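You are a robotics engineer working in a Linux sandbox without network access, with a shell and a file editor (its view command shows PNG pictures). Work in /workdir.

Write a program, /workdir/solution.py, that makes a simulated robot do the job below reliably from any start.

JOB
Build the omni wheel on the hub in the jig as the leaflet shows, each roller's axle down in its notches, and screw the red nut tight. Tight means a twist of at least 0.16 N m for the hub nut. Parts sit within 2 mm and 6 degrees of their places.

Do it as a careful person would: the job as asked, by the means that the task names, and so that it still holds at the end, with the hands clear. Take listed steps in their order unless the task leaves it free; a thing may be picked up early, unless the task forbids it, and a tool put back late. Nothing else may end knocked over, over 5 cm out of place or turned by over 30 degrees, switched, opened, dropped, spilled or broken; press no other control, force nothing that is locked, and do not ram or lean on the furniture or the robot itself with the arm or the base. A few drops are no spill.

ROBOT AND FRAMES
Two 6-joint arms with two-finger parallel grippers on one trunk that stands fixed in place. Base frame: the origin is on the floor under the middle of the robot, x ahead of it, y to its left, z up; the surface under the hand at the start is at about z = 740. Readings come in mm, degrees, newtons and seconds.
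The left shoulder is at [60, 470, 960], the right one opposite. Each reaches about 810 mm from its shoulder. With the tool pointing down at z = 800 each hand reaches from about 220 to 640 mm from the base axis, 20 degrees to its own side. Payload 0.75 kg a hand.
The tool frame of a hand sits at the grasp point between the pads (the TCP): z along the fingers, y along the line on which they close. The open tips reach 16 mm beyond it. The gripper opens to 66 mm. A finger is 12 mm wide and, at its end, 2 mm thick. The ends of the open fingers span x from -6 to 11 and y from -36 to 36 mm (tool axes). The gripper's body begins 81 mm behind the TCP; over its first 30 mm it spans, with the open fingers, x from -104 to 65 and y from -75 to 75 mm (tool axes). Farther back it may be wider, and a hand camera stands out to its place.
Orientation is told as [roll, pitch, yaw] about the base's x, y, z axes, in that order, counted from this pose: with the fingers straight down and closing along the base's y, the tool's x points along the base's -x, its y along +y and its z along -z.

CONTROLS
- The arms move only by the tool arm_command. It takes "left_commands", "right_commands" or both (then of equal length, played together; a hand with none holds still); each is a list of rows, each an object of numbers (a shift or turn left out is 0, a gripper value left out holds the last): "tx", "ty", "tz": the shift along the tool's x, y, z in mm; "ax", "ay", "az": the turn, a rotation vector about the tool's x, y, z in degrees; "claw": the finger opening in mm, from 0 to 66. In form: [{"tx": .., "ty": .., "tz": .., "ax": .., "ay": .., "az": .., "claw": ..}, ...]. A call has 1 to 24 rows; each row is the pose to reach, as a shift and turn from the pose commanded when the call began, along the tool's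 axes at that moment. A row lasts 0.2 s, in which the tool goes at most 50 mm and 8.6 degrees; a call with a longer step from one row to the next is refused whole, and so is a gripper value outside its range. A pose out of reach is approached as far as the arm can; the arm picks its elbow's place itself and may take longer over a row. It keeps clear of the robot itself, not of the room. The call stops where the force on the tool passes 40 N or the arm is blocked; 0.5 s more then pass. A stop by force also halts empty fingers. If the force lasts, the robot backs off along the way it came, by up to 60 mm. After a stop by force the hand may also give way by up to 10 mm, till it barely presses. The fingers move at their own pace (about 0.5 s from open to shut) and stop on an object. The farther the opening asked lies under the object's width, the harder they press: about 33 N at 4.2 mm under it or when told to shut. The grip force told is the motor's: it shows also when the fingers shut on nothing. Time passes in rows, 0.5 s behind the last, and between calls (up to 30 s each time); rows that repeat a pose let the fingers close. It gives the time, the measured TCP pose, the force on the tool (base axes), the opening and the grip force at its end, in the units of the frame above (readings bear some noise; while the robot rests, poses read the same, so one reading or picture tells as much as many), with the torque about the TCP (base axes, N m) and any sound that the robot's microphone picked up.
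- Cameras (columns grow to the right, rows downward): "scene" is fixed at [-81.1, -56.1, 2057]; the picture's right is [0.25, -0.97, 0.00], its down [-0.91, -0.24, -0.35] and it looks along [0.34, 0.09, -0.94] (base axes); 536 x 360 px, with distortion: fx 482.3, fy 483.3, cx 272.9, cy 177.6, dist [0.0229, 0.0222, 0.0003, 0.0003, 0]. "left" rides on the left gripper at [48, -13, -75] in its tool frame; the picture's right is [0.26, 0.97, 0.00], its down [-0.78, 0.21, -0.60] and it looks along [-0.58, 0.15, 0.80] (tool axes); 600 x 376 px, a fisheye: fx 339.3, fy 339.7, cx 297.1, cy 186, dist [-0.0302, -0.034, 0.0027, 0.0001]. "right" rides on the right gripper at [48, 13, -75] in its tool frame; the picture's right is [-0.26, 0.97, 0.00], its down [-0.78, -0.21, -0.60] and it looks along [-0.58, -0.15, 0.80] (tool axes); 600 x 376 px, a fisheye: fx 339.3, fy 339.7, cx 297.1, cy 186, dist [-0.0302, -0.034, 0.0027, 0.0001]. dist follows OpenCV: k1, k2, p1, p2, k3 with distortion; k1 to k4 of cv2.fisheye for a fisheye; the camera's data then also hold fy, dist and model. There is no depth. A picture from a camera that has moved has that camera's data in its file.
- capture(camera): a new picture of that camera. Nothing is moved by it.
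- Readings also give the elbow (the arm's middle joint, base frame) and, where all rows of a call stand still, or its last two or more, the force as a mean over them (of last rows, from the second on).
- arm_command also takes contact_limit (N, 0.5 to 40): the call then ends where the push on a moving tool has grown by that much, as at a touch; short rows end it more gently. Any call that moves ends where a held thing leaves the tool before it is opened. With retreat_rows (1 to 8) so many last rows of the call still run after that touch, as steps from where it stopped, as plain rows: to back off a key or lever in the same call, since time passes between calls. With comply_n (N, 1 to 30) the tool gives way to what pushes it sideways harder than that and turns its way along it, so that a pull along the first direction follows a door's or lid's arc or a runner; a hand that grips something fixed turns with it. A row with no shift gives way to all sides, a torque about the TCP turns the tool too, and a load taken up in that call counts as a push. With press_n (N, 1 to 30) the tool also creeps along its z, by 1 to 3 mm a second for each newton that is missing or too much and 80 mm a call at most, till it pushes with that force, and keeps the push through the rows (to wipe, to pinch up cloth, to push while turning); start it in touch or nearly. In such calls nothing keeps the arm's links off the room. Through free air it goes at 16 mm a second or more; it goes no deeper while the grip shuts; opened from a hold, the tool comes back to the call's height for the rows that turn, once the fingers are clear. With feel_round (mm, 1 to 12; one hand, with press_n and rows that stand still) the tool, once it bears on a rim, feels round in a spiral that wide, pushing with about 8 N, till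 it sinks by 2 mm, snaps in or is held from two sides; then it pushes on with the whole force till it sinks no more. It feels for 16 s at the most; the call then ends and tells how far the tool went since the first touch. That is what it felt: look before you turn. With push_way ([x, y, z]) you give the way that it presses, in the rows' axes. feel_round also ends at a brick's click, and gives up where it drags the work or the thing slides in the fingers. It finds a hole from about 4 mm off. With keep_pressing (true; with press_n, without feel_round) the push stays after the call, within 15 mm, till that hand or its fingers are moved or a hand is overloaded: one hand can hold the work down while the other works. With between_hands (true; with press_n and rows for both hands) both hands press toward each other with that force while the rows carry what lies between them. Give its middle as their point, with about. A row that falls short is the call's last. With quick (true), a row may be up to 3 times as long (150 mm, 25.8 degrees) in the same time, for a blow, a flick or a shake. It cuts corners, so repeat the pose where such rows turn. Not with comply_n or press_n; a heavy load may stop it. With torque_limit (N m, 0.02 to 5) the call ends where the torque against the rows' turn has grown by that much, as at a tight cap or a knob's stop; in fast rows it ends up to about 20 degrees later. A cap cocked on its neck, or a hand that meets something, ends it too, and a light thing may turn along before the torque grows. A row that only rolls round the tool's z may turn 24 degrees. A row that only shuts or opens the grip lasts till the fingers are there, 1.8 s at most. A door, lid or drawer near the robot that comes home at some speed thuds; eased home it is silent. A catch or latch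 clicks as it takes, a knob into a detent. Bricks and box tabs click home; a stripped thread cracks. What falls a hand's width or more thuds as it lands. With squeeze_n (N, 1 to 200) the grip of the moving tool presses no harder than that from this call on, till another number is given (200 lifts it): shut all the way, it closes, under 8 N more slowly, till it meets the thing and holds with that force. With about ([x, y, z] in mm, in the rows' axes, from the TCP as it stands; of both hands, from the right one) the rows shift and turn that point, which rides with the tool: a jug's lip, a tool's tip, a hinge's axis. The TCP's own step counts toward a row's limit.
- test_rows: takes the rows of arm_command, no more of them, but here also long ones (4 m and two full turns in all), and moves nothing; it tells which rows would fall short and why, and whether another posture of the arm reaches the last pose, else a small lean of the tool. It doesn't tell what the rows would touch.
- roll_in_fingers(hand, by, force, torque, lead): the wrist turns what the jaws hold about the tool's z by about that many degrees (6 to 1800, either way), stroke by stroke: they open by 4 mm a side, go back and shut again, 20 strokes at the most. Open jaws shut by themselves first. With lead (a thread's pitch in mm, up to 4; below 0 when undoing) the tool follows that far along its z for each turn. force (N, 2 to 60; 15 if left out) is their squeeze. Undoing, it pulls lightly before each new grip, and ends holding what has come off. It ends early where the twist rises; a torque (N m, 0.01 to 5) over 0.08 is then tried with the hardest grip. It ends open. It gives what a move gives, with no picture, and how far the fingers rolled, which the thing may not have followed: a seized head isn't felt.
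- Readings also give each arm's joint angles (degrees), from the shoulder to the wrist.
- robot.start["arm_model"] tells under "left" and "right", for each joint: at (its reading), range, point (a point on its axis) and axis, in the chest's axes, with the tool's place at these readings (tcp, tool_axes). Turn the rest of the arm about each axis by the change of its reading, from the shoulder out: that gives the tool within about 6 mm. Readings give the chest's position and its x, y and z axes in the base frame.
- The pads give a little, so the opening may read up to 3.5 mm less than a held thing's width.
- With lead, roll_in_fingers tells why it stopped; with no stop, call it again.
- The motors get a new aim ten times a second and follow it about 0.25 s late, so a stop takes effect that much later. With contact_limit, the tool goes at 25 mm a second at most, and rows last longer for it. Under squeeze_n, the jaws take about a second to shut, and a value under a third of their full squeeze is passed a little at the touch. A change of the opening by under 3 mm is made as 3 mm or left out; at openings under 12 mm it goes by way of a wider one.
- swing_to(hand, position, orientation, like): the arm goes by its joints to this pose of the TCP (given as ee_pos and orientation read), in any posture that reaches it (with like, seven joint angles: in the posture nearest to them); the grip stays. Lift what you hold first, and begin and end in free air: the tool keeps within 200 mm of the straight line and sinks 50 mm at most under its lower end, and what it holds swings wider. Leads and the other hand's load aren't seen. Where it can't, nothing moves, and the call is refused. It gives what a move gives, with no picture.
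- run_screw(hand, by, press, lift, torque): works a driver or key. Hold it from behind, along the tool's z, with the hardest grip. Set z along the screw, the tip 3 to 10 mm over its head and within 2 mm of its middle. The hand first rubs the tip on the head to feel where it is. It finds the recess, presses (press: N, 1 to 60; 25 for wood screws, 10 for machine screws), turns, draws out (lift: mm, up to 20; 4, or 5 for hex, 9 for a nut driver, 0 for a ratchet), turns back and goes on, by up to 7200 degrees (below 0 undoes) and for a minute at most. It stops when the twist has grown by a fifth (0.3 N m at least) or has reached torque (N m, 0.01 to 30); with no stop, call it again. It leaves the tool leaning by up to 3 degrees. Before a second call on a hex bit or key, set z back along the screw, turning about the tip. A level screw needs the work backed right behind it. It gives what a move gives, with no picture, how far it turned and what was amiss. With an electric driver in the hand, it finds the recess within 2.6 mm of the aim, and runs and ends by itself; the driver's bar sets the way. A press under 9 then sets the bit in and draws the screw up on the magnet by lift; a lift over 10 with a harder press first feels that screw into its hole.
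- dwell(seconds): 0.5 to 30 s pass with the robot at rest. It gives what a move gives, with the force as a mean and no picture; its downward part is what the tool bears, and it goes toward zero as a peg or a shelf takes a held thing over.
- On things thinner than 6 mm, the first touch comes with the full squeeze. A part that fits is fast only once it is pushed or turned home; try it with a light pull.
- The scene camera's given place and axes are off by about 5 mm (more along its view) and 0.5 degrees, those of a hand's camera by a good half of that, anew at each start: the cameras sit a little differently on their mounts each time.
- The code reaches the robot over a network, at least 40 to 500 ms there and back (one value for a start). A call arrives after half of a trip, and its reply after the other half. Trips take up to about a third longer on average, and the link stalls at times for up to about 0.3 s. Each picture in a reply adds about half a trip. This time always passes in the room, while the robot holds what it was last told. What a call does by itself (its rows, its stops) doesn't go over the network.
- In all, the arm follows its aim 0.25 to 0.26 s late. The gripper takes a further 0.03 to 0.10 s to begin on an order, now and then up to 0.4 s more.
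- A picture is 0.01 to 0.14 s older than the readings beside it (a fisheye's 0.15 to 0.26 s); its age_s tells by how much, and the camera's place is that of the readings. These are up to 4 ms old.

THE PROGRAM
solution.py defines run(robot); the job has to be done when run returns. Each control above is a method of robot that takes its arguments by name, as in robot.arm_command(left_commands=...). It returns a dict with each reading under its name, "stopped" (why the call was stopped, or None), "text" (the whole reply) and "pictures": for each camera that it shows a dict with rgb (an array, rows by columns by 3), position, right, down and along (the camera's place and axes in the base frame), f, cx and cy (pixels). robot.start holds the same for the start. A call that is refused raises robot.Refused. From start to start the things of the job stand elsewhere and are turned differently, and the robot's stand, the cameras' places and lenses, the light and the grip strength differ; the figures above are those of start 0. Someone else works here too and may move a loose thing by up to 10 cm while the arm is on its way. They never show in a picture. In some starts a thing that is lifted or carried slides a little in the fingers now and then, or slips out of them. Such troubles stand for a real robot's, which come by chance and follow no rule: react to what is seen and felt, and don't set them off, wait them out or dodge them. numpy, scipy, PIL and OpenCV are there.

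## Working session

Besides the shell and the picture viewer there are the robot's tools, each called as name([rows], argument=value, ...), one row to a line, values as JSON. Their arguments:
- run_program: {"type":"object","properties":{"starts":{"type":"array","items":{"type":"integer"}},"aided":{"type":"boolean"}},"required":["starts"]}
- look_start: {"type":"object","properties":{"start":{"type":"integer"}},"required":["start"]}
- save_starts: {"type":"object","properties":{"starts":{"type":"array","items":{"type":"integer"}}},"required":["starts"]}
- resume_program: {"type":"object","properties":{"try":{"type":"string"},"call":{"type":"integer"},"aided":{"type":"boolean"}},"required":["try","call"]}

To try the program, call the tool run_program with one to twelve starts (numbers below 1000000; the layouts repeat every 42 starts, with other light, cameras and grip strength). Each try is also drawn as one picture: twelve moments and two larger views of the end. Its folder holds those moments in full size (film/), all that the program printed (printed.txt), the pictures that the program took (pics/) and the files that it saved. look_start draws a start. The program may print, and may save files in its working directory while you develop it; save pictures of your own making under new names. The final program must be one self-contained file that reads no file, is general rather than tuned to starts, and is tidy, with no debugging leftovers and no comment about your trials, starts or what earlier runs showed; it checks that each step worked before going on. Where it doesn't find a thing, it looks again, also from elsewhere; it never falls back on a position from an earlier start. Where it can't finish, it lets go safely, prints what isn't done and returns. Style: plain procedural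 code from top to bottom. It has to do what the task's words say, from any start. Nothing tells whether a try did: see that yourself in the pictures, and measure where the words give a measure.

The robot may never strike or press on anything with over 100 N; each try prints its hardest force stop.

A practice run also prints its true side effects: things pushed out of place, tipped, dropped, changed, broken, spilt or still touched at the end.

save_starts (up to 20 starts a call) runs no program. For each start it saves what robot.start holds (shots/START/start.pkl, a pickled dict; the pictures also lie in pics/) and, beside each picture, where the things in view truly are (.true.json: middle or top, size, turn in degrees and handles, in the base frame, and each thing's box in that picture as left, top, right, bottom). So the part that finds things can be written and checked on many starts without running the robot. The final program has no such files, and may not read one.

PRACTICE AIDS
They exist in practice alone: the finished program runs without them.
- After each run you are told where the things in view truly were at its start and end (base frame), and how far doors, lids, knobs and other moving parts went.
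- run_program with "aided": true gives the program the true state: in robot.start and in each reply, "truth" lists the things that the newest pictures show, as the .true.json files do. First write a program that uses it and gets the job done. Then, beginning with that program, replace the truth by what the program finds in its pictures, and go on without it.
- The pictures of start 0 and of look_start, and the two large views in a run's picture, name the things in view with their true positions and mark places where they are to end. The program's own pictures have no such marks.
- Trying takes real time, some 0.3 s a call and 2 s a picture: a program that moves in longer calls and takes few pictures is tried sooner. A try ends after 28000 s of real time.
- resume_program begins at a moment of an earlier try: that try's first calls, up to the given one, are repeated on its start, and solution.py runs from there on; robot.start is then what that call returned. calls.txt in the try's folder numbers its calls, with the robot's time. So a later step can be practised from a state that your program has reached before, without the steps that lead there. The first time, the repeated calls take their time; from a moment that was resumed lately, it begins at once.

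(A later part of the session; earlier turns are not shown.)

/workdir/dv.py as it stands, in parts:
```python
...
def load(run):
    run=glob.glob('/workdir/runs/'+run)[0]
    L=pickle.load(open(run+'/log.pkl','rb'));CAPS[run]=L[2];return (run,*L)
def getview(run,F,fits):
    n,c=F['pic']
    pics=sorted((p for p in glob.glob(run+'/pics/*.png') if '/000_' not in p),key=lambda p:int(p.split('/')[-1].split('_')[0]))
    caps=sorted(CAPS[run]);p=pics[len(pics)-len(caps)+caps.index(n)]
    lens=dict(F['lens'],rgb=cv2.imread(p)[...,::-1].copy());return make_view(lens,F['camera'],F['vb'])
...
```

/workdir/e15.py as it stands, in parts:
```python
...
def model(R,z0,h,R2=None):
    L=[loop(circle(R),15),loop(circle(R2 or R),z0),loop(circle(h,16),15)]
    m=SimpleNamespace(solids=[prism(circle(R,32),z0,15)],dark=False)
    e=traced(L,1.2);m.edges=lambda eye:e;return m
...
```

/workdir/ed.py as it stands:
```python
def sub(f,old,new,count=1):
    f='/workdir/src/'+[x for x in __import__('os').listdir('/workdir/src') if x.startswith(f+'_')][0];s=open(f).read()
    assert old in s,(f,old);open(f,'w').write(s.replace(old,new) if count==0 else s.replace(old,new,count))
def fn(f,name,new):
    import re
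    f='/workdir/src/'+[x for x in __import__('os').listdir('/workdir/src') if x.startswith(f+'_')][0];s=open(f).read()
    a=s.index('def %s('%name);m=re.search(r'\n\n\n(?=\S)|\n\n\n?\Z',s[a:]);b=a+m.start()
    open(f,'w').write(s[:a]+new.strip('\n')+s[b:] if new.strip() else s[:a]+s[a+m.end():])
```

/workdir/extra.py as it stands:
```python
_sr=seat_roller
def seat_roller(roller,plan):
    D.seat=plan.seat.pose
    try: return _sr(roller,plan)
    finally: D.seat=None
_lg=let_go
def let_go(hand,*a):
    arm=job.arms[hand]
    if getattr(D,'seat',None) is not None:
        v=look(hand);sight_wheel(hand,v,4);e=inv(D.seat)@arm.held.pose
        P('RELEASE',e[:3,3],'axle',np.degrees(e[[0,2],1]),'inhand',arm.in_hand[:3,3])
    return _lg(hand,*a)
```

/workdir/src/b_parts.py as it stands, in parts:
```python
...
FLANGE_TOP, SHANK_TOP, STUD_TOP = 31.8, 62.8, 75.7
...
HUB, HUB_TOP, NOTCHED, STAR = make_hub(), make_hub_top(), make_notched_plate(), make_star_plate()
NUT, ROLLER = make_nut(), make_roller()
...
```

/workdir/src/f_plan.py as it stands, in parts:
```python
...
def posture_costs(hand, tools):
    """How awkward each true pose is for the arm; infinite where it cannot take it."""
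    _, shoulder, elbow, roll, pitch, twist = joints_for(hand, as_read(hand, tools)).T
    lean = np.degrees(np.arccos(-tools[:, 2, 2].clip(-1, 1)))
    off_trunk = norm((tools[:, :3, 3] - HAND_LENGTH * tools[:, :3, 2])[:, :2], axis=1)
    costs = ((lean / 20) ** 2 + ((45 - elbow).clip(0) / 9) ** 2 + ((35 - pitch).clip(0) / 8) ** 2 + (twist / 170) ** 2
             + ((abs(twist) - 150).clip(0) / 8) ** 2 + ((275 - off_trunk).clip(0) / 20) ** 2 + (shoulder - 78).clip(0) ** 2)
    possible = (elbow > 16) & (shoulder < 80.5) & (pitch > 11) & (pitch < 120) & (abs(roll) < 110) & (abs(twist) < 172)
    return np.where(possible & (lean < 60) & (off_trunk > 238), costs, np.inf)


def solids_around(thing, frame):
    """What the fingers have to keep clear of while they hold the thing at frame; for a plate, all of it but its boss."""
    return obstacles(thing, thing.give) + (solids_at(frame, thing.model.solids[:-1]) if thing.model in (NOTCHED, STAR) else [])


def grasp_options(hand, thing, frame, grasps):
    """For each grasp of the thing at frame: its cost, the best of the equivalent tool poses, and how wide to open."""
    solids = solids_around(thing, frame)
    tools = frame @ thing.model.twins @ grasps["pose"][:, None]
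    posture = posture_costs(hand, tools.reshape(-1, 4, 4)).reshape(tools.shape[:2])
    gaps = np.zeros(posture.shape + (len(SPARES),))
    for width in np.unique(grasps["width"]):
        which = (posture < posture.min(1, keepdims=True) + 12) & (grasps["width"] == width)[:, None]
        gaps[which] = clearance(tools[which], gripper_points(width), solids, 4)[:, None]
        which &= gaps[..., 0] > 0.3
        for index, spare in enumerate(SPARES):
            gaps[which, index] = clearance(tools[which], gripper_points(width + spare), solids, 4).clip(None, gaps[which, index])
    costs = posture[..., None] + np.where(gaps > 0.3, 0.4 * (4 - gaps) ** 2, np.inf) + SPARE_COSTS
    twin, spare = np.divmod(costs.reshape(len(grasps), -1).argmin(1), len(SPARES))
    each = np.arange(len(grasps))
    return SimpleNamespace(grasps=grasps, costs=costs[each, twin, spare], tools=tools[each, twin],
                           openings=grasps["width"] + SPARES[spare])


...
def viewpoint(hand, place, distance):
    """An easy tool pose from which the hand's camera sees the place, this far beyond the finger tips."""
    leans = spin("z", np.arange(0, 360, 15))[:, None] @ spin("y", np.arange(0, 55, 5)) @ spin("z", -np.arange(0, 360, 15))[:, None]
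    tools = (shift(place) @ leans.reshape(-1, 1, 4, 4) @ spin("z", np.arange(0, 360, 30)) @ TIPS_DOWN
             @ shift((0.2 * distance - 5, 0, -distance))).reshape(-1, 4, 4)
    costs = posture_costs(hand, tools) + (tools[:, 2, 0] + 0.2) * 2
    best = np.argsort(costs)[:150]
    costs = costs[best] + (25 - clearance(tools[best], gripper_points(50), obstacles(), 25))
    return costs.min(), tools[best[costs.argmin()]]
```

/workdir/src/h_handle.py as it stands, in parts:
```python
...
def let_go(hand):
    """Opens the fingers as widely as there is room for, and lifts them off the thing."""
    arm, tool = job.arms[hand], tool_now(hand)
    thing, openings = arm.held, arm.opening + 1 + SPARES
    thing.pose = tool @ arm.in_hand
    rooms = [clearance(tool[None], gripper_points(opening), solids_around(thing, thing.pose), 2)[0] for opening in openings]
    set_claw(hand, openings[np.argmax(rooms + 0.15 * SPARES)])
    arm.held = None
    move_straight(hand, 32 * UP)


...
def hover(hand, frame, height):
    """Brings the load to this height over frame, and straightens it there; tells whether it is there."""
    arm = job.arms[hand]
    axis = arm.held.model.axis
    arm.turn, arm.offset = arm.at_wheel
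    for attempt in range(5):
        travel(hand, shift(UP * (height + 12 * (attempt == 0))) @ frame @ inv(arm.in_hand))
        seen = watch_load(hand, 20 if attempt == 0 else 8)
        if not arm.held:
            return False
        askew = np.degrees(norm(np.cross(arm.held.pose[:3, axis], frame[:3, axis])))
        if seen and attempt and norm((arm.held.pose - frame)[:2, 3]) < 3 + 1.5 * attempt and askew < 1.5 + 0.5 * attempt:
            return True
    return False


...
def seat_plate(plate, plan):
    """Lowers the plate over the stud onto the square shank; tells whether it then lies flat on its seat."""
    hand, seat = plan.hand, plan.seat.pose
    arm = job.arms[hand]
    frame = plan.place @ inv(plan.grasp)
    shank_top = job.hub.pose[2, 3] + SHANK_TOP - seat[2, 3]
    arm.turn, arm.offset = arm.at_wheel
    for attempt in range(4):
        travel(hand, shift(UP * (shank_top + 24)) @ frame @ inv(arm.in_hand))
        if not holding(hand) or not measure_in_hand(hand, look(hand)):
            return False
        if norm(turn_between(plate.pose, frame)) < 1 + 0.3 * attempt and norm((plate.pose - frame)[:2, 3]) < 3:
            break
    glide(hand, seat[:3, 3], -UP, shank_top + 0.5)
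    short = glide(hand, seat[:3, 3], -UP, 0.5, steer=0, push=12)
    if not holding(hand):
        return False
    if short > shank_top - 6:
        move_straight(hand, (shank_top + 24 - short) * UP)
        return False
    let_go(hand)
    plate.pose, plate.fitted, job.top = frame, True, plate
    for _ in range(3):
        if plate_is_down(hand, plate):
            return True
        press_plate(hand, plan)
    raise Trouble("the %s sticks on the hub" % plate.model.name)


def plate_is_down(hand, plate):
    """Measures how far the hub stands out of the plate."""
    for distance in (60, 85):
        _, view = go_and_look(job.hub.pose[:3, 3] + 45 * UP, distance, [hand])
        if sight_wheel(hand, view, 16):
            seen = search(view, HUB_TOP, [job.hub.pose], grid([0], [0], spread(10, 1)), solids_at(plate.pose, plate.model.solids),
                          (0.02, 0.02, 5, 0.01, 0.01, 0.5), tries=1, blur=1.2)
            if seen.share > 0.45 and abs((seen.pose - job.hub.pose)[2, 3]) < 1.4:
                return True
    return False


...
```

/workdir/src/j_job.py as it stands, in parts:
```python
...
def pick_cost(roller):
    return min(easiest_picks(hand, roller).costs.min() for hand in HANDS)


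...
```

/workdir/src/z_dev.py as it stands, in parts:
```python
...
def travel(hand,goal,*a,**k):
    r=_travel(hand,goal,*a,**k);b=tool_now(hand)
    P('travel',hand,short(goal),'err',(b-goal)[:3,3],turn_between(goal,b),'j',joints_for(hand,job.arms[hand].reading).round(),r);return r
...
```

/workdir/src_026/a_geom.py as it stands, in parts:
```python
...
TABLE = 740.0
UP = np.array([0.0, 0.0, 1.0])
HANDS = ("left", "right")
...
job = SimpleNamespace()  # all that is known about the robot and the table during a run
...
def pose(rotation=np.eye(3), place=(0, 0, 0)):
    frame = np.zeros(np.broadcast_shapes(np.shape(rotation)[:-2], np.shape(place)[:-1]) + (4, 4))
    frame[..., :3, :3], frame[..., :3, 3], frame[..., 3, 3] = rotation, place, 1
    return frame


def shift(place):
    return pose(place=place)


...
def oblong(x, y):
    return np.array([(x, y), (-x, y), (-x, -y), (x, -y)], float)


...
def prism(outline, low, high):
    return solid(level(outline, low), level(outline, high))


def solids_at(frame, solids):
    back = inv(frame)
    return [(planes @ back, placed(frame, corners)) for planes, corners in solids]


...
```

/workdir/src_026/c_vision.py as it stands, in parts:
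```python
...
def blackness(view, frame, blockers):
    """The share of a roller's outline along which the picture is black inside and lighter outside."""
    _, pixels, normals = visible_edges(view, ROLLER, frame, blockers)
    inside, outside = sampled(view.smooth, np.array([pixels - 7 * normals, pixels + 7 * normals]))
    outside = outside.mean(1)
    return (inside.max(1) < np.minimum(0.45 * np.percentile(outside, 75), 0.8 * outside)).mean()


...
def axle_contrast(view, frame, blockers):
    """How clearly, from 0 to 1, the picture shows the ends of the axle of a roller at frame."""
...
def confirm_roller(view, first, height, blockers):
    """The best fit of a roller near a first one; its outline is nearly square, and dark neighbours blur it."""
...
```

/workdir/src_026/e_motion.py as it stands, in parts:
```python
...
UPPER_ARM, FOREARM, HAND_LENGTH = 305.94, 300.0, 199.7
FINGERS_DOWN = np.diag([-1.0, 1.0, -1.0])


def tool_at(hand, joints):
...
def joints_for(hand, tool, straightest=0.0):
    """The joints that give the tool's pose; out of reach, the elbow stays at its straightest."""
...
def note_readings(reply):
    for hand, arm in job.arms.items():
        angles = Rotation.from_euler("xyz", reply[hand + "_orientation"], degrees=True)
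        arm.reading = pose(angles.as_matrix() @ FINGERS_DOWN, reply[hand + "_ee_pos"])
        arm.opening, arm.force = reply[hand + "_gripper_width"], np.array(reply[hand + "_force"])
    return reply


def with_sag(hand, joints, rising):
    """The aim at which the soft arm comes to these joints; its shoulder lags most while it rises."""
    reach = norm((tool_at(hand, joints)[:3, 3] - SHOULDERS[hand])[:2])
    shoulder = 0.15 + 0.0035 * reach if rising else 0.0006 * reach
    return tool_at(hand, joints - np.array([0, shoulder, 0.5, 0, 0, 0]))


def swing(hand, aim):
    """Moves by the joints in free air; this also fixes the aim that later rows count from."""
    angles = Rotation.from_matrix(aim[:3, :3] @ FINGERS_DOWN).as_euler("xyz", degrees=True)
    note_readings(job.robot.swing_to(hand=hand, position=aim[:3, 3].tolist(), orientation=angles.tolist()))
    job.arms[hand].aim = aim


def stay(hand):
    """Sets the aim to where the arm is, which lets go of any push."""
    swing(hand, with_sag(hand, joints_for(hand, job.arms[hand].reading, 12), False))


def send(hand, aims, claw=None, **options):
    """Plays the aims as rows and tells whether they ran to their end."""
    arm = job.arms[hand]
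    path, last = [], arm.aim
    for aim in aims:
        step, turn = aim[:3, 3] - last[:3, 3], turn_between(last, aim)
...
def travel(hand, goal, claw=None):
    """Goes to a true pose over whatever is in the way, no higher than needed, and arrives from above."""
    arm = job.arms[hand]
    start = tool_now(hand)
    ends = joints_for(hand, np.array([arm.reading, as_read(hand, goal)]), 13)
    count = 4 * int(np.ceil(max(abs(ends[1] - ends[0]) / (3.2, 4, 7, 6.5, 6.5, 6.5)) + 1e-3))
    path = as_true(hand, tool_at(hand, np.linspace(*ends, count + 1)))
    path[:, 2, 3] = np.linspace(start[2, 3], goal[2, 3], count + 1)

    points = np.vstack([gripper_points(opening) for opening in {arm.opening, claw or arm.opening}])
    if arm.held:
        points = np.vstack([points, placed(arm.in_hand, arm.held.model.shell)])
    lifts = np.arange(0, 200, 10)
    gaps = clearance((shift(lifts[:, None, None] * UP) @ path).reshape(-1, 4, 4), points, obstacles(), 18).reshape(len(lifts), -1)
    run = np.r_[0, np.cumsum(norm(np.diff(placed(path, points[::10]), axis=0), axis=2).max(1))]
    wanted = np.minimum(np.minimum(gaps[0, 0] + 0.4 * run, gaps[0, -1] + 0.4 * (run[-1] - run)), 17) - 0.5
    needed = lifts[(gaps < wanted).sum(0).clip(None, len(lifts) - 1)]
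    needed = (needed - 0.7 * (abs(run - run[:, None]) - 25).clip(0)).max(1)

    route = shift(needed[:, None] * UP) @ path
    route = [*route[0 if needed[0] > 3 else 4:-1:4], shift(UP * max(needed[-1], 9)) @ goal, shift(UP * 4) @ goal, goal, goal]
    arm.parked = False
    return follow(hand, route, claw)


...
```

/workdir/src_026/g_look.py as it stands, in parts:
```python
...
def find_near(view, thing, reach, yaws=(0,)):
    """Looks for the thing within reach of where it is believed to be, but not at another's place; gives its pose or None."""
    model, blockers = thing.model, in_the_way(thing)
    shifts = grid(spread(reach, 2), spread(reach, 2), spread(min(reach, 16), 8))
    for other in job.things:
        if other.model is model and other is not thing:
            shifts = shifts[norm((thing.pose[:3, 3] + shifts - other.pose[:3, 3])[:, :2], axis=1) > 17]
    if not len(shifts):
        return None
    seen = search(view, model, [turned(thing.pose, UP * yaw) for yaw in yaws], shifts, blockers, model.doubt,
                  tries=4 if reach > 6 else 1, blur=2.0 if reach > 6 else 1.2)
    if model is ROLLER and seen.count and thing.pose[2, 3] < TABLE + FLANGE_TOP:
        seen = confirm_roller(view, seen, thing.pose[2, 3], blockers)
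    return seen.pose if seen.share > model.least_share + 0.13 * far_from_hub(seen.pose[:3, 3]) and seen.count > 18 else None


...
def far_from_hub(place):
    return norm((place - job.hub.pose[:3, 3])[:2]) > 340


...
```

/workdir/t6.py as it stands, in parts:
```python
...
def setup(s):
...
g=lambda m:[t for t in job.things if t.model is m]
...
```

View /workdir/v/a.png

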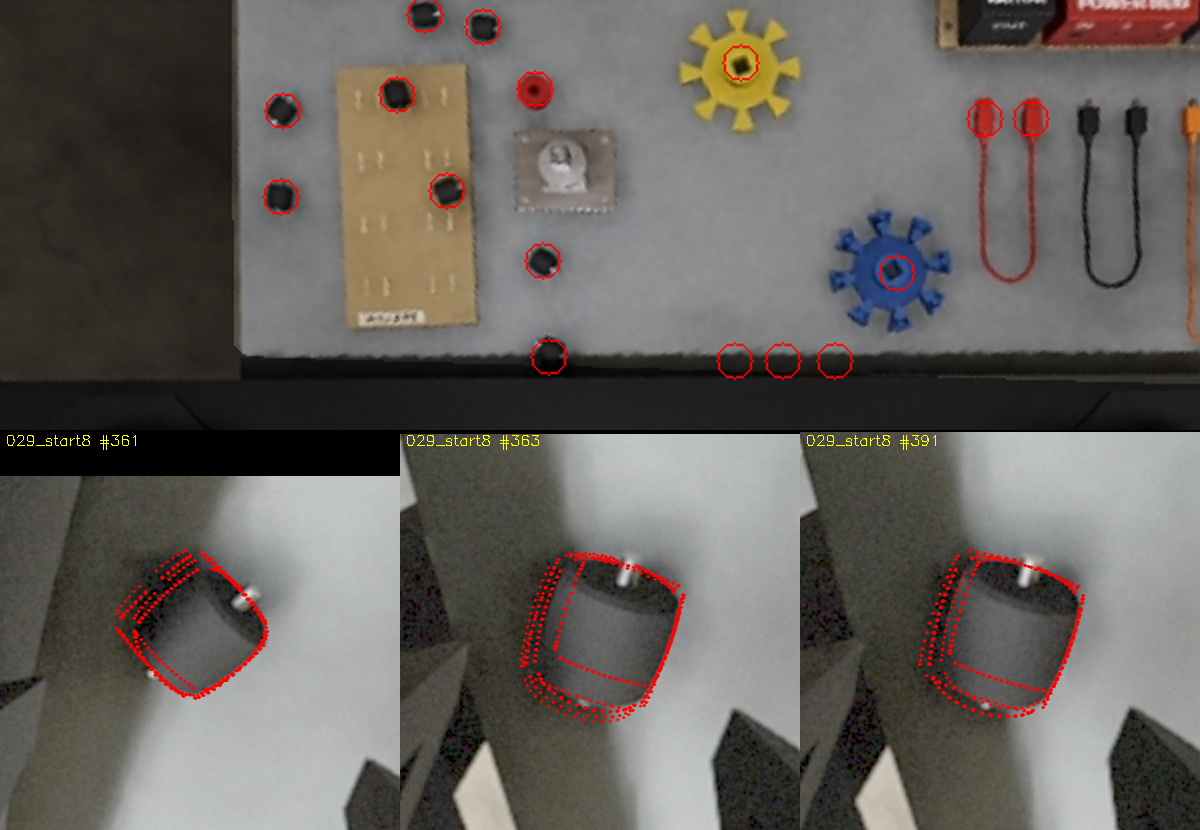

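```bash
cd /workdir && cat > /tmp/p.py <<'EOF'
exec(open('ed.py').read())
sub('e','''FINGERS_DOWN = np.diag([-1.0, 1.0, -1.0])
''','''FINGERS_DOWN = np.diag([-1.0, 1.0, -1.0])
TRUNK = [prism(oblong(300, 700) - (112, 0), TABLE, 838)]  # the slab that carries the arms, with a margin
''')
fn('e','stay','''
def stay(hand):
    """Sets the aim to where the arm is, which lets go of any push; close to the trunk, the hand backs off first."""
    arm = job.arms[hand]
    try:
        swing(hand, with_sag(hand, joints_for(hand, arm.reading, 12), False))
    except job.robot.Refused:
        note_readings(job.robot.arm_command(**{hand + "_commands": [{"tz": -20}, {"tz": -45}]}))
        swing(hand, with_sag(hand, joints_for(hand, arm.reading, 12), False))
''')
fn('e','obstacles','''
def obstacles(hand, but=None, give=0.0):
    """The solids of the trunk and of all on the table; loose rollers, which can be pushed aside, count as smaller by give."""
    solids = job.fixtures + solids_at(shift(job.arms[hand].offset), TRUNK)
    for thing in job.things:
        if thing is not but and all(thing is not arm.held for arm in job.arms.values()):
            shrink = (0, 0, 0, give * (thing.model is ROLLER and not thing.fitted))
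            bodies = solids_at(thing.pose, thing.model.solids if thing.measured else [thing.model.bulk])
            solids += [(planes + shrink, corners) for planes, corners in bodies]
    return solids
''')
sub('e','obstacles(), 18','obstacles(hand), 18')
sub('f','obstacles(), 25','obstacles(hand), 25')
fn('f','solids_around','''
def solids_around(hand, thing, frame):
    """What the fingers have to keep clear of while they hold the thing at frame; for a plate, all of it but its boss."""
    own = solids_at(frame, thing.model.solids[:-1]) if thing.model in (NOTCHED, STAR) else []
    return obstacles(hand, thing, thing.give) + own
''')
sub('f','solids = solids_around(thing, frame)','solids = solids_around(hand, thing, frame)')
sub('h','solids_around(thing, thing.pose)','solids_around(hand, thing, thing.pose)')
sub('f','''    off_trunk = norm((tools[:, :3, 3] - HAND_LENGTH * tools[:, :3, 2])[:, :2], axis=1)
''','''    wrist_ahead = tools[:, 0, 3] - HAND_LENGTH * tools[:, 0, 2]
''')
sub('f','((275 - off_trunk).clip(0) / 20) ** 2','((270 - wrist_ahead).clip(0) / 25) ** 2')
sub('f',' & (lean < 60) & (off_trunk > 238), costs',' & (lean < 60), costs')
sub('g','''    if model is ROLLER and seen.count and thing.pose[2, 3] < TABLE + FLANGE_TOP:
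        seen = confirm_roller(view, seen, thing.pose[2, 3], blockers)
    return seen.pose if seen.share > model.least_share + 0.13 * far_from_hub(seen.pose[:3, 3]) and seen.count > 18 else None''',
'''    least_share = model.least_share
    if model is ROLLER and seen.count and thing.pose[2, 3] < TABLE + FLANGE_TOP:
        seen = confirm_roller(view, seen, thing.pose[2, 3], blockers)
        least_share -= 0.17 * (axle_contrast(view, seen.pose, blockers) > 0.8)
    return seen.pose if seen.share > (0.73 if far_from_hub(seen.pose[:3, 3]) else least_share) and seen.count > 18 else None''')
EOF
python3 /tmp/p.py; cat > e36.py <<'EOF'
from t6 import *
run,fits,moves,truth=load('029_start8')
for k in (361,363,365,373,379,383,389,391,393):
    F=[F for F in fits if F['pic'][0]==k and F['model']=='roller'][0];v=getview(run,F,fits);B=F['blockers']
    s=confirm_roller(v,SimpleNamespace(**F),F['guess'][2,3],B)
    print(k,s.count,np.array([s.share,axle_contrast(v,s.pose,B),blackness(v,s.pose,B)]),s.pose[:3,3],round(np.degrees(np.arctan2(s.pose[1,0],s.pose[0,0]))%180))
out=[]
for s in range(32):
    setup(s);job.hub=g(HUB)[0]
    for t in job.things:
        if t.pose[0,3]<275: out.append((s,t.model.name,t.pose[:2,3],round(pick_cost(t),1),round(min(grasp_options(h,t,t.pose,t.model.grasps).costs.min() for h in HANDS),1)))
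for o in out: print(*o)
EOF
python3 e36.py; grep -n "far_from_hub" src/*.py | cut -c1-160
```

```text
361 42 [0.68 1.   0.73] [216.73 111.57 750.86] 150
363 33 [0.53 1.   0.56] [218.53 112.65 756.45] 149
365 41 [0.66 1.   0.74] [216.86 111.8  750.03] 150
373 0 [0.   0.09 0.58] [ 196.91 -188.92  764.23] 177
379 47 [0.76 1.   0.71] [216.53 111.34 750.36] 149
383 0 [0.   0.2  0.61] [207.6  -75.13 766.02] 179
389 44 [0.71 1.   0.71] [216.28 111.62 750.37] 149
391 35 [0.56 1.   0.56] [217.93 111.01 752.59] 149
393 43 [0.69 1.   0.71] [217.09 110.14 747.99] 150
8 roller [209.  95.] 1.1 9.9
18 notched plate [ 262. -247.] 1.0 1.0
18 roller [271. 296.] 0.3 0.4
21 roller [254. 201.] 0.2 0.2
23 roller [265.  40.] 0.0 0.1
23 nut [267. -53.] 0.0 0.0
24 roller [263. -63.] 0.2 0.2
24 roller [274.  84.] 0.1 0.1
25 roller [266. -41.] 0.0 0.1
31 roller [271. 255.] 0.1 0.1
src/g_look.py:68:    return seen.pose if seen.share > (0.73 if far_from_hub(seen.pose[:3, 3]) else least_share) and seen.count > 18 else None
src/g_look.py:127:def far_from_hub(place):
src/g_look.py:142:            job.things.append(make_thing(model, shift(place), rejections + 1.5 * far_from_hub(place)))
src/g_look.py:202:    hand, view = go_and_look(thing.pose[:3, 3], distance + 70 * far_from_hub(thing.pose[:3, 3]))
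```

```bash
cd /workdir && L(){ echo "=== $1"; grep -v "nudge" runs/029_start$1/log.txt | awk -v a=$2 -v b=$3 '$1>=a && $1<=b' | awk '{k=$1" "$3" "$4; if($3=="fit"){c[k]++; if(c[k]>2) next} print}' | cut -c1-150; }; L 13 62 70; L 13 138 150; L 13 165 183; L 5 327 335; L 5 371 386
```

```text
=== 13
  63   136  glide right [ 425.4 -186.1  746.5] [-0.1 -0.1 -1. ] 0.3 -> 1.0
  64   138  set_claw right 0 -> None
  65   139  move_straight right [ 0.  0. 25.] -> True
  66   139  fit notched plate #66 544 0.92 d [ 0.2  0.  -0.1] own [ 0.1  0.1 -0.1] rot [-0.  -0.2 -0.3]
  66   139 -> True
  66   139 put_down right <[486. -58. 740.] y20.0 t0.0>
  67   142  !! arm_command stopped in row 7 (right hand): the held thing left the tool; the commanded pose is now the measured one []
  68   143  travel right <[484.4 -62.3 780.1] y70.2 t5.0> err [-33.5 -89.4  10.2] [ -4.3   0.4 108. ] j [36. 57. 60.  2. 67. 40.] False
  68   143 locate notched plate
  68   143  examine notched plate[ 447. -152.  740.] 80
  69   146   travel right <[ 433.6 -160.5  834.3] y-150.0 t5.0> err [3.1 0.2 1.8] [ 0.2 -0.4 -0.2] j [37. 45. 74.  1. 57.  9.] True
  70   146   fit notched plate #70 632 0.90 d [ -7.6 -18.9   2.6] own [-19.3  -6.3   2.6] rot [-0.6  0.2  0.9]
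  70   146  -> True
  70   146 -> notched plate[ 440. -171.  740.]
  70   146 plan_move notched plate[ 440. -171.  740.] [.] -> plan(right 15.3 w34 None)
  70   146 take notched plate[ 440. -171.  740.] plan(right 15.3 w34 None)
=== 13
 138   242   fit notched plate #138 668 0.87 d [9.2 6.  6. ] own [-5.9  9.3  6. ] rot [1.  0.6 1.9]
 138   242   fit hub top #138 59 0.75 d [-0.  -0.   0.2] own [-0.  -0.   0.2] rot [ 0. -0.  0.]
 138   242  -> True
 138   242 -> True
 138   242 === checkpoint 2
 138   242 locate roller
 138   242 -> roller[569.  -6. 752.]
 138   242 plan_move roller[569.  -6. 752.] [8] -> plan(right 4.2 w24 None)
 138   242 take roller[569.  -6. 752.] plan(right 4.2 w24 None)
 140   254  travel left <[ 168.5  594.  1010.6] y-133.8 t3.7> err [-0.1  0.1  2.7] [0.1 0.  0.1] j [ 45. -25. 120.   0.  85.  -0.] True
 142   262  travel right <[549.2 -29.2 798.8] y-105.7 t36.3> err [-3.3 -0.2 -3.9] [-0.3  0.6  0.2] j [ 38.  65.  50.  17.  31. -41.] True
 143   262  fit roller #143 29 0.47 d [-11.8   6.3   8.6] own [ 8.6 13.4 -0.3] rot [0.5 0.  3. ]
 143   262  fit roller #143 25 0.39 d [-4.1  2.6  2.4] own [ 2.7  4.6 -0.6] rot [0.6 0.  5.5]
 143   262 -> False
 143   262 locate roller
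 143   262  examine roller[569.  -6. 752.] 50
 144   265   travel right <[544.9 -30.2 807.7] y-117.8 t30.0> err [-0.5 -2.  -1.8] [-0.4  0.4 -0.3] j [ 40.  66.  44.   5.  42. -19.] True
 145   265   fit roller #145 14 0.58 d [-21.4  31.5   7.6] own [  9.1  32.4 -19.4] rot [0.1 0.  1.1]
 145   265   fit roller #145 17 0.63 d [ 0.9 -4.   2.9] own [ 2.6 -2.5  3.6] rot [-0.5 -0.   6.4]
 145   265  -> False
 145   265  survey
 147   273   travel right <[ 165.1 -579.2 1013.1] y137.9 t2.5> err [0.5 0.3 1.8] [-0.1 -0.   0.2] j [-45. -25. 120.  -0.  85.   0.] True
 148   273  examine roller[620. 178. 752.] 75
 150   281   travel left <[587.8 196.6 834.6] y150.0 t20.0> err [-4.8 -0.3 -4.4] [ 0.6  0.8 -0.3] j [-28.  58.  52.   3.  52.   2.] True
=== 13
 165   305  move_straight left [ 0.  0. 25.] -> True
 166   305  fit roller #166 46 0.72 d [ 0.3 -0.6  0.2] own [ 0.2 -0.6  0.1] rot [ 0.1  0.  -0.4]
 166   305 -> True
 166   305 seat_roller roller[617. 171. 774.] plan(left 1.7 w24 <[579.7  84.4 783.2] y0.6 t0.0>)
 166   305  hover left <[579.7  84.4 783.2] y0.6 t10.0> 28
 167   307   travel left <[577.9  90.7 832. ] y-93.2 t25.3> err [-1.9 -1.3 -2.4] [ 0.3  0.4 -0.1] j [ -33.   72.   25.  -13.   64. -116.] True
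 168   307   fit notched plate #168 437 0.89 d [-3.  -2.5 -3.9] own [ 2.4 -3.  -3.9] rot [-0.6  0.2 -0. ]
 168   307   fit roller #168 43 0.67 d [-0.1 -0.1  0.1] own [-0.1 -0.1  0.2] rot [-0.4  0.   0.1]
 169   309   travel left <[577.9  90.7 820. ] y-93.2 t25.3> err [0.4 1.4 0.2] [0.2 0.  0.2] j [ -33.   73.   26.  -13.   63. -116.] True
 170   309   fit notched plate #170 463 0.91 d [-0.7 -0.2  0.2] own [ 0.2 -0.7  0.2] rot [-0.  -0.1 -0.2]
 170   309   fit roller #170 38 0.59 d [-0.4 -0.3  1.3] own [-0.2 -0.2  1.3] rot [-0.4  0.   0.4]
 170   309  -> True
 170   309  line_up left <[579.7  84.4 783.2] y0.6 t0.0> 15.5 [1.6 0.7]
 173   312   glide left [579.7  84.4 783.2] [-0. -0. -1.] 16.5 -> 14.8
 174   312   fit notched plate #174 457 0.90 d [-0.3 -0.1  0.2] own [ 0.1 -0.3  0.2] rot [ 0.  -0.  -0.1]
 174   312   fit roller #174 38 0.59 d [-0.3 -0.2  0.9] own [-0.1 -0.1  1. ] rot [-0.5  0.   0.2]
 174   312  -> True
 176   314  glide left [579.7  84.4 783.2] [-0. -0. -1.] 9.5 -> 9.9
 177   314  fit notched plate #177 458 0.91 d [-0.6  0.2 -1.5] own [-0.2 -0.6 -1.5] rot [-0.2  0.1 -0.1]
 177   314  fit roller #177 36 0.56 d [-0.3 -0.2  0.8] own [-0.1 -0.2  0.8] rot [-0.8  0.   0. ]
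 181   318  glide left [579.7  84.4 783.2] [-0. -0. -1.] 2 -> 2.2
 182   318  fit notched plate #182 447 0.88 d [ 0.  -0.2  2.7] own [0.2 0.  2.7] rot [-3.  -0.   0.1]
 182   318  fit roller #182 40 0.62 d [-0.9 -0.7  3.7] own [-0.1 -0.6  3.9] rot [ 0.3 -0.   0.3]
 183   320  move_straight left [ 0.  0. 24.] -> True
 183   320 -> False
 183   320 put_down left None
=== 5
 327   411   fit notched plate #327 295 0.94 d [0.8 0.8 0.2] own [0.8 0.8 0.2] rot [ 0.8 -1.1  1.3]
 327   411  check_roller left . roller[519.  15. 783.] <[518.9  15.4 783.3] y45.1 t0.0> -> True
 327   411 -> True
 327   411 === checkpoint 8
 327   411 locate roller
 327   411  examine roller[500.  76. 761.] 50
 328   414   travel left <[493.5  87.3 825. ] y120.0 t10.0> err [-1.7  1.1  0. ] [0.4 0.3 0. ] j [-41.  59.  49.  -3.  62.  22.] True
 329   414   fit roller #329 61 0.98 d [-3.  -0.2 -2. ] own [-3.   0.4 -2. ] rot [-0.7 -0.   5. ]
 329   414  -> True
 329   414 -> roller[497.  76. 761.]
 329   414 plan_move roller[497.  76. 761.] [. .] -> plan(left 7.1 w24 <[533.6 -20.  783.3] y0.1 t0.0>)
 329   414 take roller[497.  76. 761.] plan(left 7.1 w24 <[533.6 -20.  783.3] y0.1 t0.0>)
 330   418  travel left <[493.5  99.6 802. ] y110.6 t36.0> err [-1.4  0.1  2.1] [ 0.1 -0.4 -0.1] j [-32.  53.  72. -46.  37.  76.] True
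 331   418  fit roller #331 34 0.53 d [  2.9  -0.9 -20.9] own [ -4.3   1.5 -20.7] rot [-1.   0.  -9.8]
 331   418  fit roller #331 33 0.52 d [ 2.  -2.3 -3.8] own [-2.8  1.7 -3.6] rot [-0.2 -0.   4.1]
 331   418 -> False
 331   418 locate roller
 331   418  examine roller[497.  76. 761.] 50
 332   422   travel left <[490.5  87.1 825. ] y120.0 t10.0> err [-2.6  1.4 -3.3] [ 0.3  0.5 -0.1] j [-41.  59.  50.  -3.  61.  22.] True
 333   422   fit roller #333 57 0.92 d [-0.2  0.1 -1.7] own [-0.3  0.1 -1.7] rot [ 1.  0. 12.]
 333   422  -> True
 333   422 -> roller[497.  76. 761.]
 333   422 plan_move roller[497.  76. 761.] [. .] -> plan(left 6.9 w24 <[533.6 -20.  783.3] y0.1 t0.0>)
 333   422 take roller[497.  76. 761.] plan(left 6.9 w24 <[533.6 -20.  783.3] y0.1 t0.0>)
 334   426  travel left <[493.4  98.8 802.5] y110.4 t34.7> err [ 0.3 -0.7  1. ] [ 0.2 -0.2 -0.1] j [-33.  54.  71. -43.  38.  73.] True
 335   426  fit roller #335 57 0.89 d [-2.   2.6 -3.5] own [ 0.9 -3.  -3.6] rot [ 0.3 -0.  -0.3]
=== 5
 371   458   fit notched plate #371 288 0.90 d [0.1 0.1 0.4] own [0.1 0.1 0.4] rot [-0.   0.  -0.1]
 371   458  check_roller left . roller[534. -20. 783.] <[533.6 -20.  783.3] y0.1 t0.0> -> True
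 371   458 -> True
 371   458 === checkpoint 9
 371   458 locate roller
 371   458  survey
 373   466   travel left <[ 175.9  596.3 1010.3] y-132.1 t1.6> err [0.2 0.8 1.6] [ 0.2 -0.1  0.1] j [ 45. -25. 120.  -0.  85.   0.] True
 374   466  examine roller[ 712. -152.  752.] 50
 376   474   travel right <[ 674.5 -173.6  800.9] y-150.0 t40.0> err [-0.6  3.3  0.4] [-0.1  0.3  0.2] j [24. 69. 42.  8. 32. -8.] True
 377   474   fit roller #377 54 0.87 d [22.6  1.8 -3.2] own [22.5 -3.  -3.2] rot [1.8 0.  0. ]
 377   474   fit roller #377 51 0.82 d [-8.6 -2.3  4.6] own [-8.9 -0.3  4.6] rot [1.9 0.  4.3]
 377   474  -> False
 377   474  survey
 379   482   travel right <[ 172.2 -586.4 1008.4] y137.5 t3.2> err [ 0.8 -0.3  2.5] [-0.1 -0.4  0.2] j [-45. -25. 120.   0.  85.  -0.] True
 380   482  examine roller[ 712. -152.  752.] 75
 382   490   travel right <[ 662.4 -180.6  822.1] y-150.0 t35.0> err [-3.4  2.6 -4.4] [-0.4  0.6  0.1] j [24. 66. 42.  6. 40. -6.] True
 383   490   fit roller #383 53 0.85 d [27.1  6.7 -9.2] own [27.9  1.  -9.2] rot [2.3 0.  3.2]
 383   490   fit roller #383 52 0.84 d [ 1.3  0.6 -0.9] own [ 1.4  0.2 -0.9] rot [0.7 0.  0.2]
 383   490  -> False
 383   490  survey
 385   498   travel right <[ 172.2 -586.4 1008.4] y137.5 t3.2> err [ 2.2 -0.4  2.7] [ 0.2 -0.2 -0.1] j [-45. -25. 119.   0.  85.   0.] True
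 386   498  examine roller[678. 262. 752.] 50
```

```bash
cd /workdir && L(){ echo "=== $1"; grep -v "nudge" runs/029_start$1/log.txt | awk -v a=$2 -v b=$3 '$1>=a && $1<=b' | awk '{k=$1" "$3" "$4; if($3=="fit"){c[k]++; if(c[k]>2) next} print}' | cut -c1-150; }; L 26 394 399; L 7 340 353; L 7 366 376; L 13 590 618
```

```text
=== 26
 396   457  glide left [309.4 178.7 749. ] [-0.2  0.4 -0.9] 0.3 -> 0.1
 397   458  set_claw left 0 -> None
 398   460  move_straight left [ 0.  0. 25.] -> True
 399   460  fit roller #399 43 0.67 d [-0.8  1.2  2.4] own [ 0.  -1.4  2.5] rot [-0.7 -0.  -0.5]
 399   460 -> True
 399   460 seat_roller roller[312. 177. 776.] plan(left 6.6 w24 <[539.1 -22.1 783.3] y0.7 t0.1>)
 399   460 -> False
 399   460 put_down left None
=== 7
 341   444  glide left [443.8  -8.  783.3] [-0. -0. -1.] 2 -> 3.5
 342   444  fit notched plate #342 131 0.38 d [-1.3 -1.6 -0.9] own [-1.3 -1.6 -0.9] rot [ 1.5  0.1 -0.2]
 342   444  fit roller #342 26 0.50 d [ 0.3 -0.5 -0. ] own [ 0.1  0.6 -0. ] rot [ 0.1 -0.  -0. ]
 343   446  move_straight left [ 0.   0.  26.7] -> True
 343   446  hover left <[443.8  -8.  783.3] y-135.8 t5.0> 28
 344   447   travel left <[446.2  -8.7 835.3] y135.9 t14.5> err [-2.   1.2 -2.8] [ 0.3  0.3 -0.1] j [-50.  65.  36.  -3.  65.  -2.] True
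 345   447   fit notched plate #345 362 0.86 d [ 0.1  0.1 -0. ] own [ 0.1  0.1 -0. ] rot [ 0.1  0.  -0.1]
 345   447   fit roller #345 29 0.45 d [-0.6  0.6  1.2] own [ 0.1 -0.8  1.2] rot [ 0.3  0.  -0.3]
 345   447   fit roller #345 42 0.68 d [ 0.4 -0.   2.2] own [-0.1  0.9  2. ] rot [ 2.1 -0.   0.2]
 346   450   travel left <[448.6 -11.6 820.6] y134.1 t6.7> err [-27.9  31.6  -6.1] [ 0.3 -0.  -0.2] j [-49.  77.  16.  -3.  92.  -2.] True
 347   450   fit notched plate #347 308 0.89 d [-0.1 -0.1 -0.5] own [-0.1 -0.1 -0.5] rot [-0.3  0.3  0.2]
 347   450   fit roller #347 41 0.66 d [-0.1  0.1  0.2] own [-0.  -0.1  0.2] rot [ 1.5 -0.   0.3]
 348   452   travel left <[448.6 -11.6 820.6] y134.1 t6.7> err [-30.6  30.   -8.9] [ 0.3  0.3 -0.2] j [-49.  77.  16.  -4.  91.  -2.] True
 349   452   fit notched plate #349 225 0.60 d [2.4 1.  6.2] own [2.4 1.  6.2] rot [ 1.3 -2.3  1.5]
 349   452   fit roller #349 41 0.66 d [ 0.  -0.2 -0.3] own [ 0.1  0.2 -0.4] rot [0.5 0.  0.2]
 350   454   travel left <[448.6 -11.6 820.6] y134.1 t6.7> err [-28.6  34.  -11.4] [0.6 0.5 0.1] j [-50.  76.  17.  -1.  91.  -4.] True
 351   454   fit notched plate #351 200 0.62 d [-2.7  0.2 -2. ] own [-2.7  0.2 -2. ] rot [-0.2  0.5 -0.4]
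 351   454   fit roller #351 44 0.71 d [-0.1  0.1  0.2] own [ 0.  -0.1  0.2] rot [ 1.4 -0.   0.2]
 352   456   travel left <[448.6 -11.6 820.6] y134.1 t6.7> err [-25.5  30.3  -6.3] [0.3 0.  0. ] j [-50.  77.  15.  -2.  92.  -4.] True
 353   456   fit notched plate #353 201 0.60 d [-0.1 -0.5 -1.5] own [-0.1 -0.5 -1.5] rot [0.3 2.5 1. ]
 353   456   fit roller #353 36 0.58 d [ 0.1 -0.2 -0.4] own [ 0.   0.2 -0.5] rot [ 0.5 -0.   0.2]
 353   456  -> False
 353   456 -> False
 353   456 put_down left None
=== 7
 367   485  travel left <[ 169.2  591.4 1010.3] y-135.6 t2.2> err [0.9 1.6 2.7] [ 0.3 -0.1  0.1] j [ 45. -25. 119.   0.  85.  -0.] True
 369   494  travel right <[326.6  -8.3 799.4] y-125.3 t1.2> err [-3.8 -0.8 -1.4] [-0.3  0.1  0.3] j [60. 58. 56. -1. 65.  4.] True
 370   494  fit roller #370 1 0.02 d [-14.1  -7.9  16. ] own [ -6.9 -14.3  16.3] rot [ 0.  0. -0.]
 370   494  fit roller #370 1 0.02 d [-2.7  0.8  0. ] own [-2.7 -0.9  0. ] rot [-0. -0.  0.]
 370   494 -> False
 370   494 locate roller
 370   494  examine roller[325. -10. 752.] 50
 371   496   travel right <[321.6 -16.6 816.9] y-120.0 t5.0> err [0.5 2.5 0.4] [ 0.1  0.  -0.1] j [60. 53. 63. -0. 59. -2.] True
 372   496   fit roller #372 15 0.24 d [14.3 31.2  9. ] own [34.1 -4.2  9.1] rot [-0.5 -0.   0.3]
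 372   496   fit roller #372 13 0.21 d [-0.3  4.9  7.8] own [4.9 0.1 7.8] rot [ 0.1 -0.1  1.1]
 372   496  -> False
 372   496  survey
 374   506   travel right <[ 171.1 -593.6 1011.8] y133.6 t0.5> err [ 2.1 -0.1  2.2] [-0.2 -0.2  0.1] j [-45. -25. 120.  -0.  85.   0.] True
 375   506  examine roller[388.  -6. 752.] 75
=== 13
 590   833  set_claw left 0 -> None
 591   834  move_straight left [ 0.  0. 25.] -> True
 592   834  fit star plate #592 317 0.75 d [-0.1  0.3 -0.3] own [-0.3 -0.1 -0.3] rot [ 0.3 -0.2  0. ]
 592   834 -> True
 592   834 seat_plate star plate[411. -90. 762.] plan(left 7.0 w34 <[529.7  83.9 786.3] y-89.4 t0.0>)
 593   837  travel left <[527.3  86.9 852.1] y130.4 t28.9> err [ 0.6  0.1 -0.2] [0.2 0.  0.1] j [-38.  54.  57.  -5.  43.  16.] True
 594   837  fit star plate #594 314 0.75 d [ 0.  0. -0.] own [ 0.  0. -0.] rot [ 0.  -0.  -0.1]
 601   843  glide left [529.7  83.9 786.3] [-0. -0. -1.] 16.9 -> 15.3
 610   851  glide left [529.7  83.9 786.3] [-0. -0. -1.] 0.5 -> 1.2
 610   851  let_go left
 611   852   set_claw left 52.5 -> None
 612   854   move_straight left [ 0.  0. 32.] -> True
 612   854  plate_is_down left star plate[530.  84. 786.]
 613   856   travel left <[509.8  95.5 856.7] y150.0 t15.0> err [ 0.5  1.1 -1.1] [0.1 0.2 0.3] j [-42.  59.  45.   6.  64. -13.] True
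 614   856   fit star plate #614 431 0.83 d [5.1 4.3 5.6] own [-4.2  5.1  5.6] rot [0.8 0.1 1. ]
 614   856   fit hub top #614 14 0.88 d [ 0.   0.  -1.5] own [ 0.  -0.  -1.5] rot [-0.  0. -0.]
 615   858   travel left <[500.  101.1 879.6] y150.0 t15.0> err [ 1.4  0.3 -1.1] [ 0.2  0.1 -0.1] j [-42.  54.  48.   7.  65. -13.] True
 616   858   fit star plate #616 413 0.91 d [0.3 0.4 0.4] own [-0.4  0.3  0.4] rot [0.  0.  0.1]
 616   858   fit hub top #616 14 0.88 d [ 0.   0.  -1.6] own [ 0.  -0.  -1.6] rot [-0.  0. -0.]
 616   858  -> False
 616   858  press_plate left plan(left 7.0 w34 <[529.7  83.9 786.3] y-89.4 t0.0>)
 617   861   travel left <[526.6  87.5 841.2] y130.6 t30.0> err [-0.2 -0.5  1.3] [ 0.   0.  -0.2] j [-38.  54.  60.  -4.  39.  15.] True
```

```bash
cd /workdir && cat > /tmp/p.py <<'EOF'
exec(open('ed.py').read())
sub('h','''        travel(hand, shift(UP * (height + 12 * (attempt == 0))) @ frame @ inv(arm.in_hand))
''','''        tool = frame @ inv(arm.in_hand)
        if not np.isfinite(posture_costs(hand, tool[None])[0]):
            return False
        travel(hand, shift(UP * (height + 12 * (attempt == 0))) @ tool)
''')
sub('h','''    for _ in range(3):
        if plate_is_down(hand, plate):
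''','''    for tolerance in (1.4, 2.0, 2.5, 2.5):
        if plate_is_down(hand, plate, tolerance):
''')
sub('h','def plate_is_down(hand, plate):','def plate_is_down(hand, plate, tolerance):')
sub('h','[2, 3]) < 1.4:','[2, 3]) < tolerance:')
EOF
python3 /tmp/p.py; python3 mk.py 0 13; python3 t3.py 8
```

```text
8 hub 390,80: r9 | l0 l0 l0 l0 l1 l1>l0 l0 l0 | r5 l2    pockets 0/1 0/2 0/5 0/inf 0/inf 0/3 0/1 0/1 9s
```

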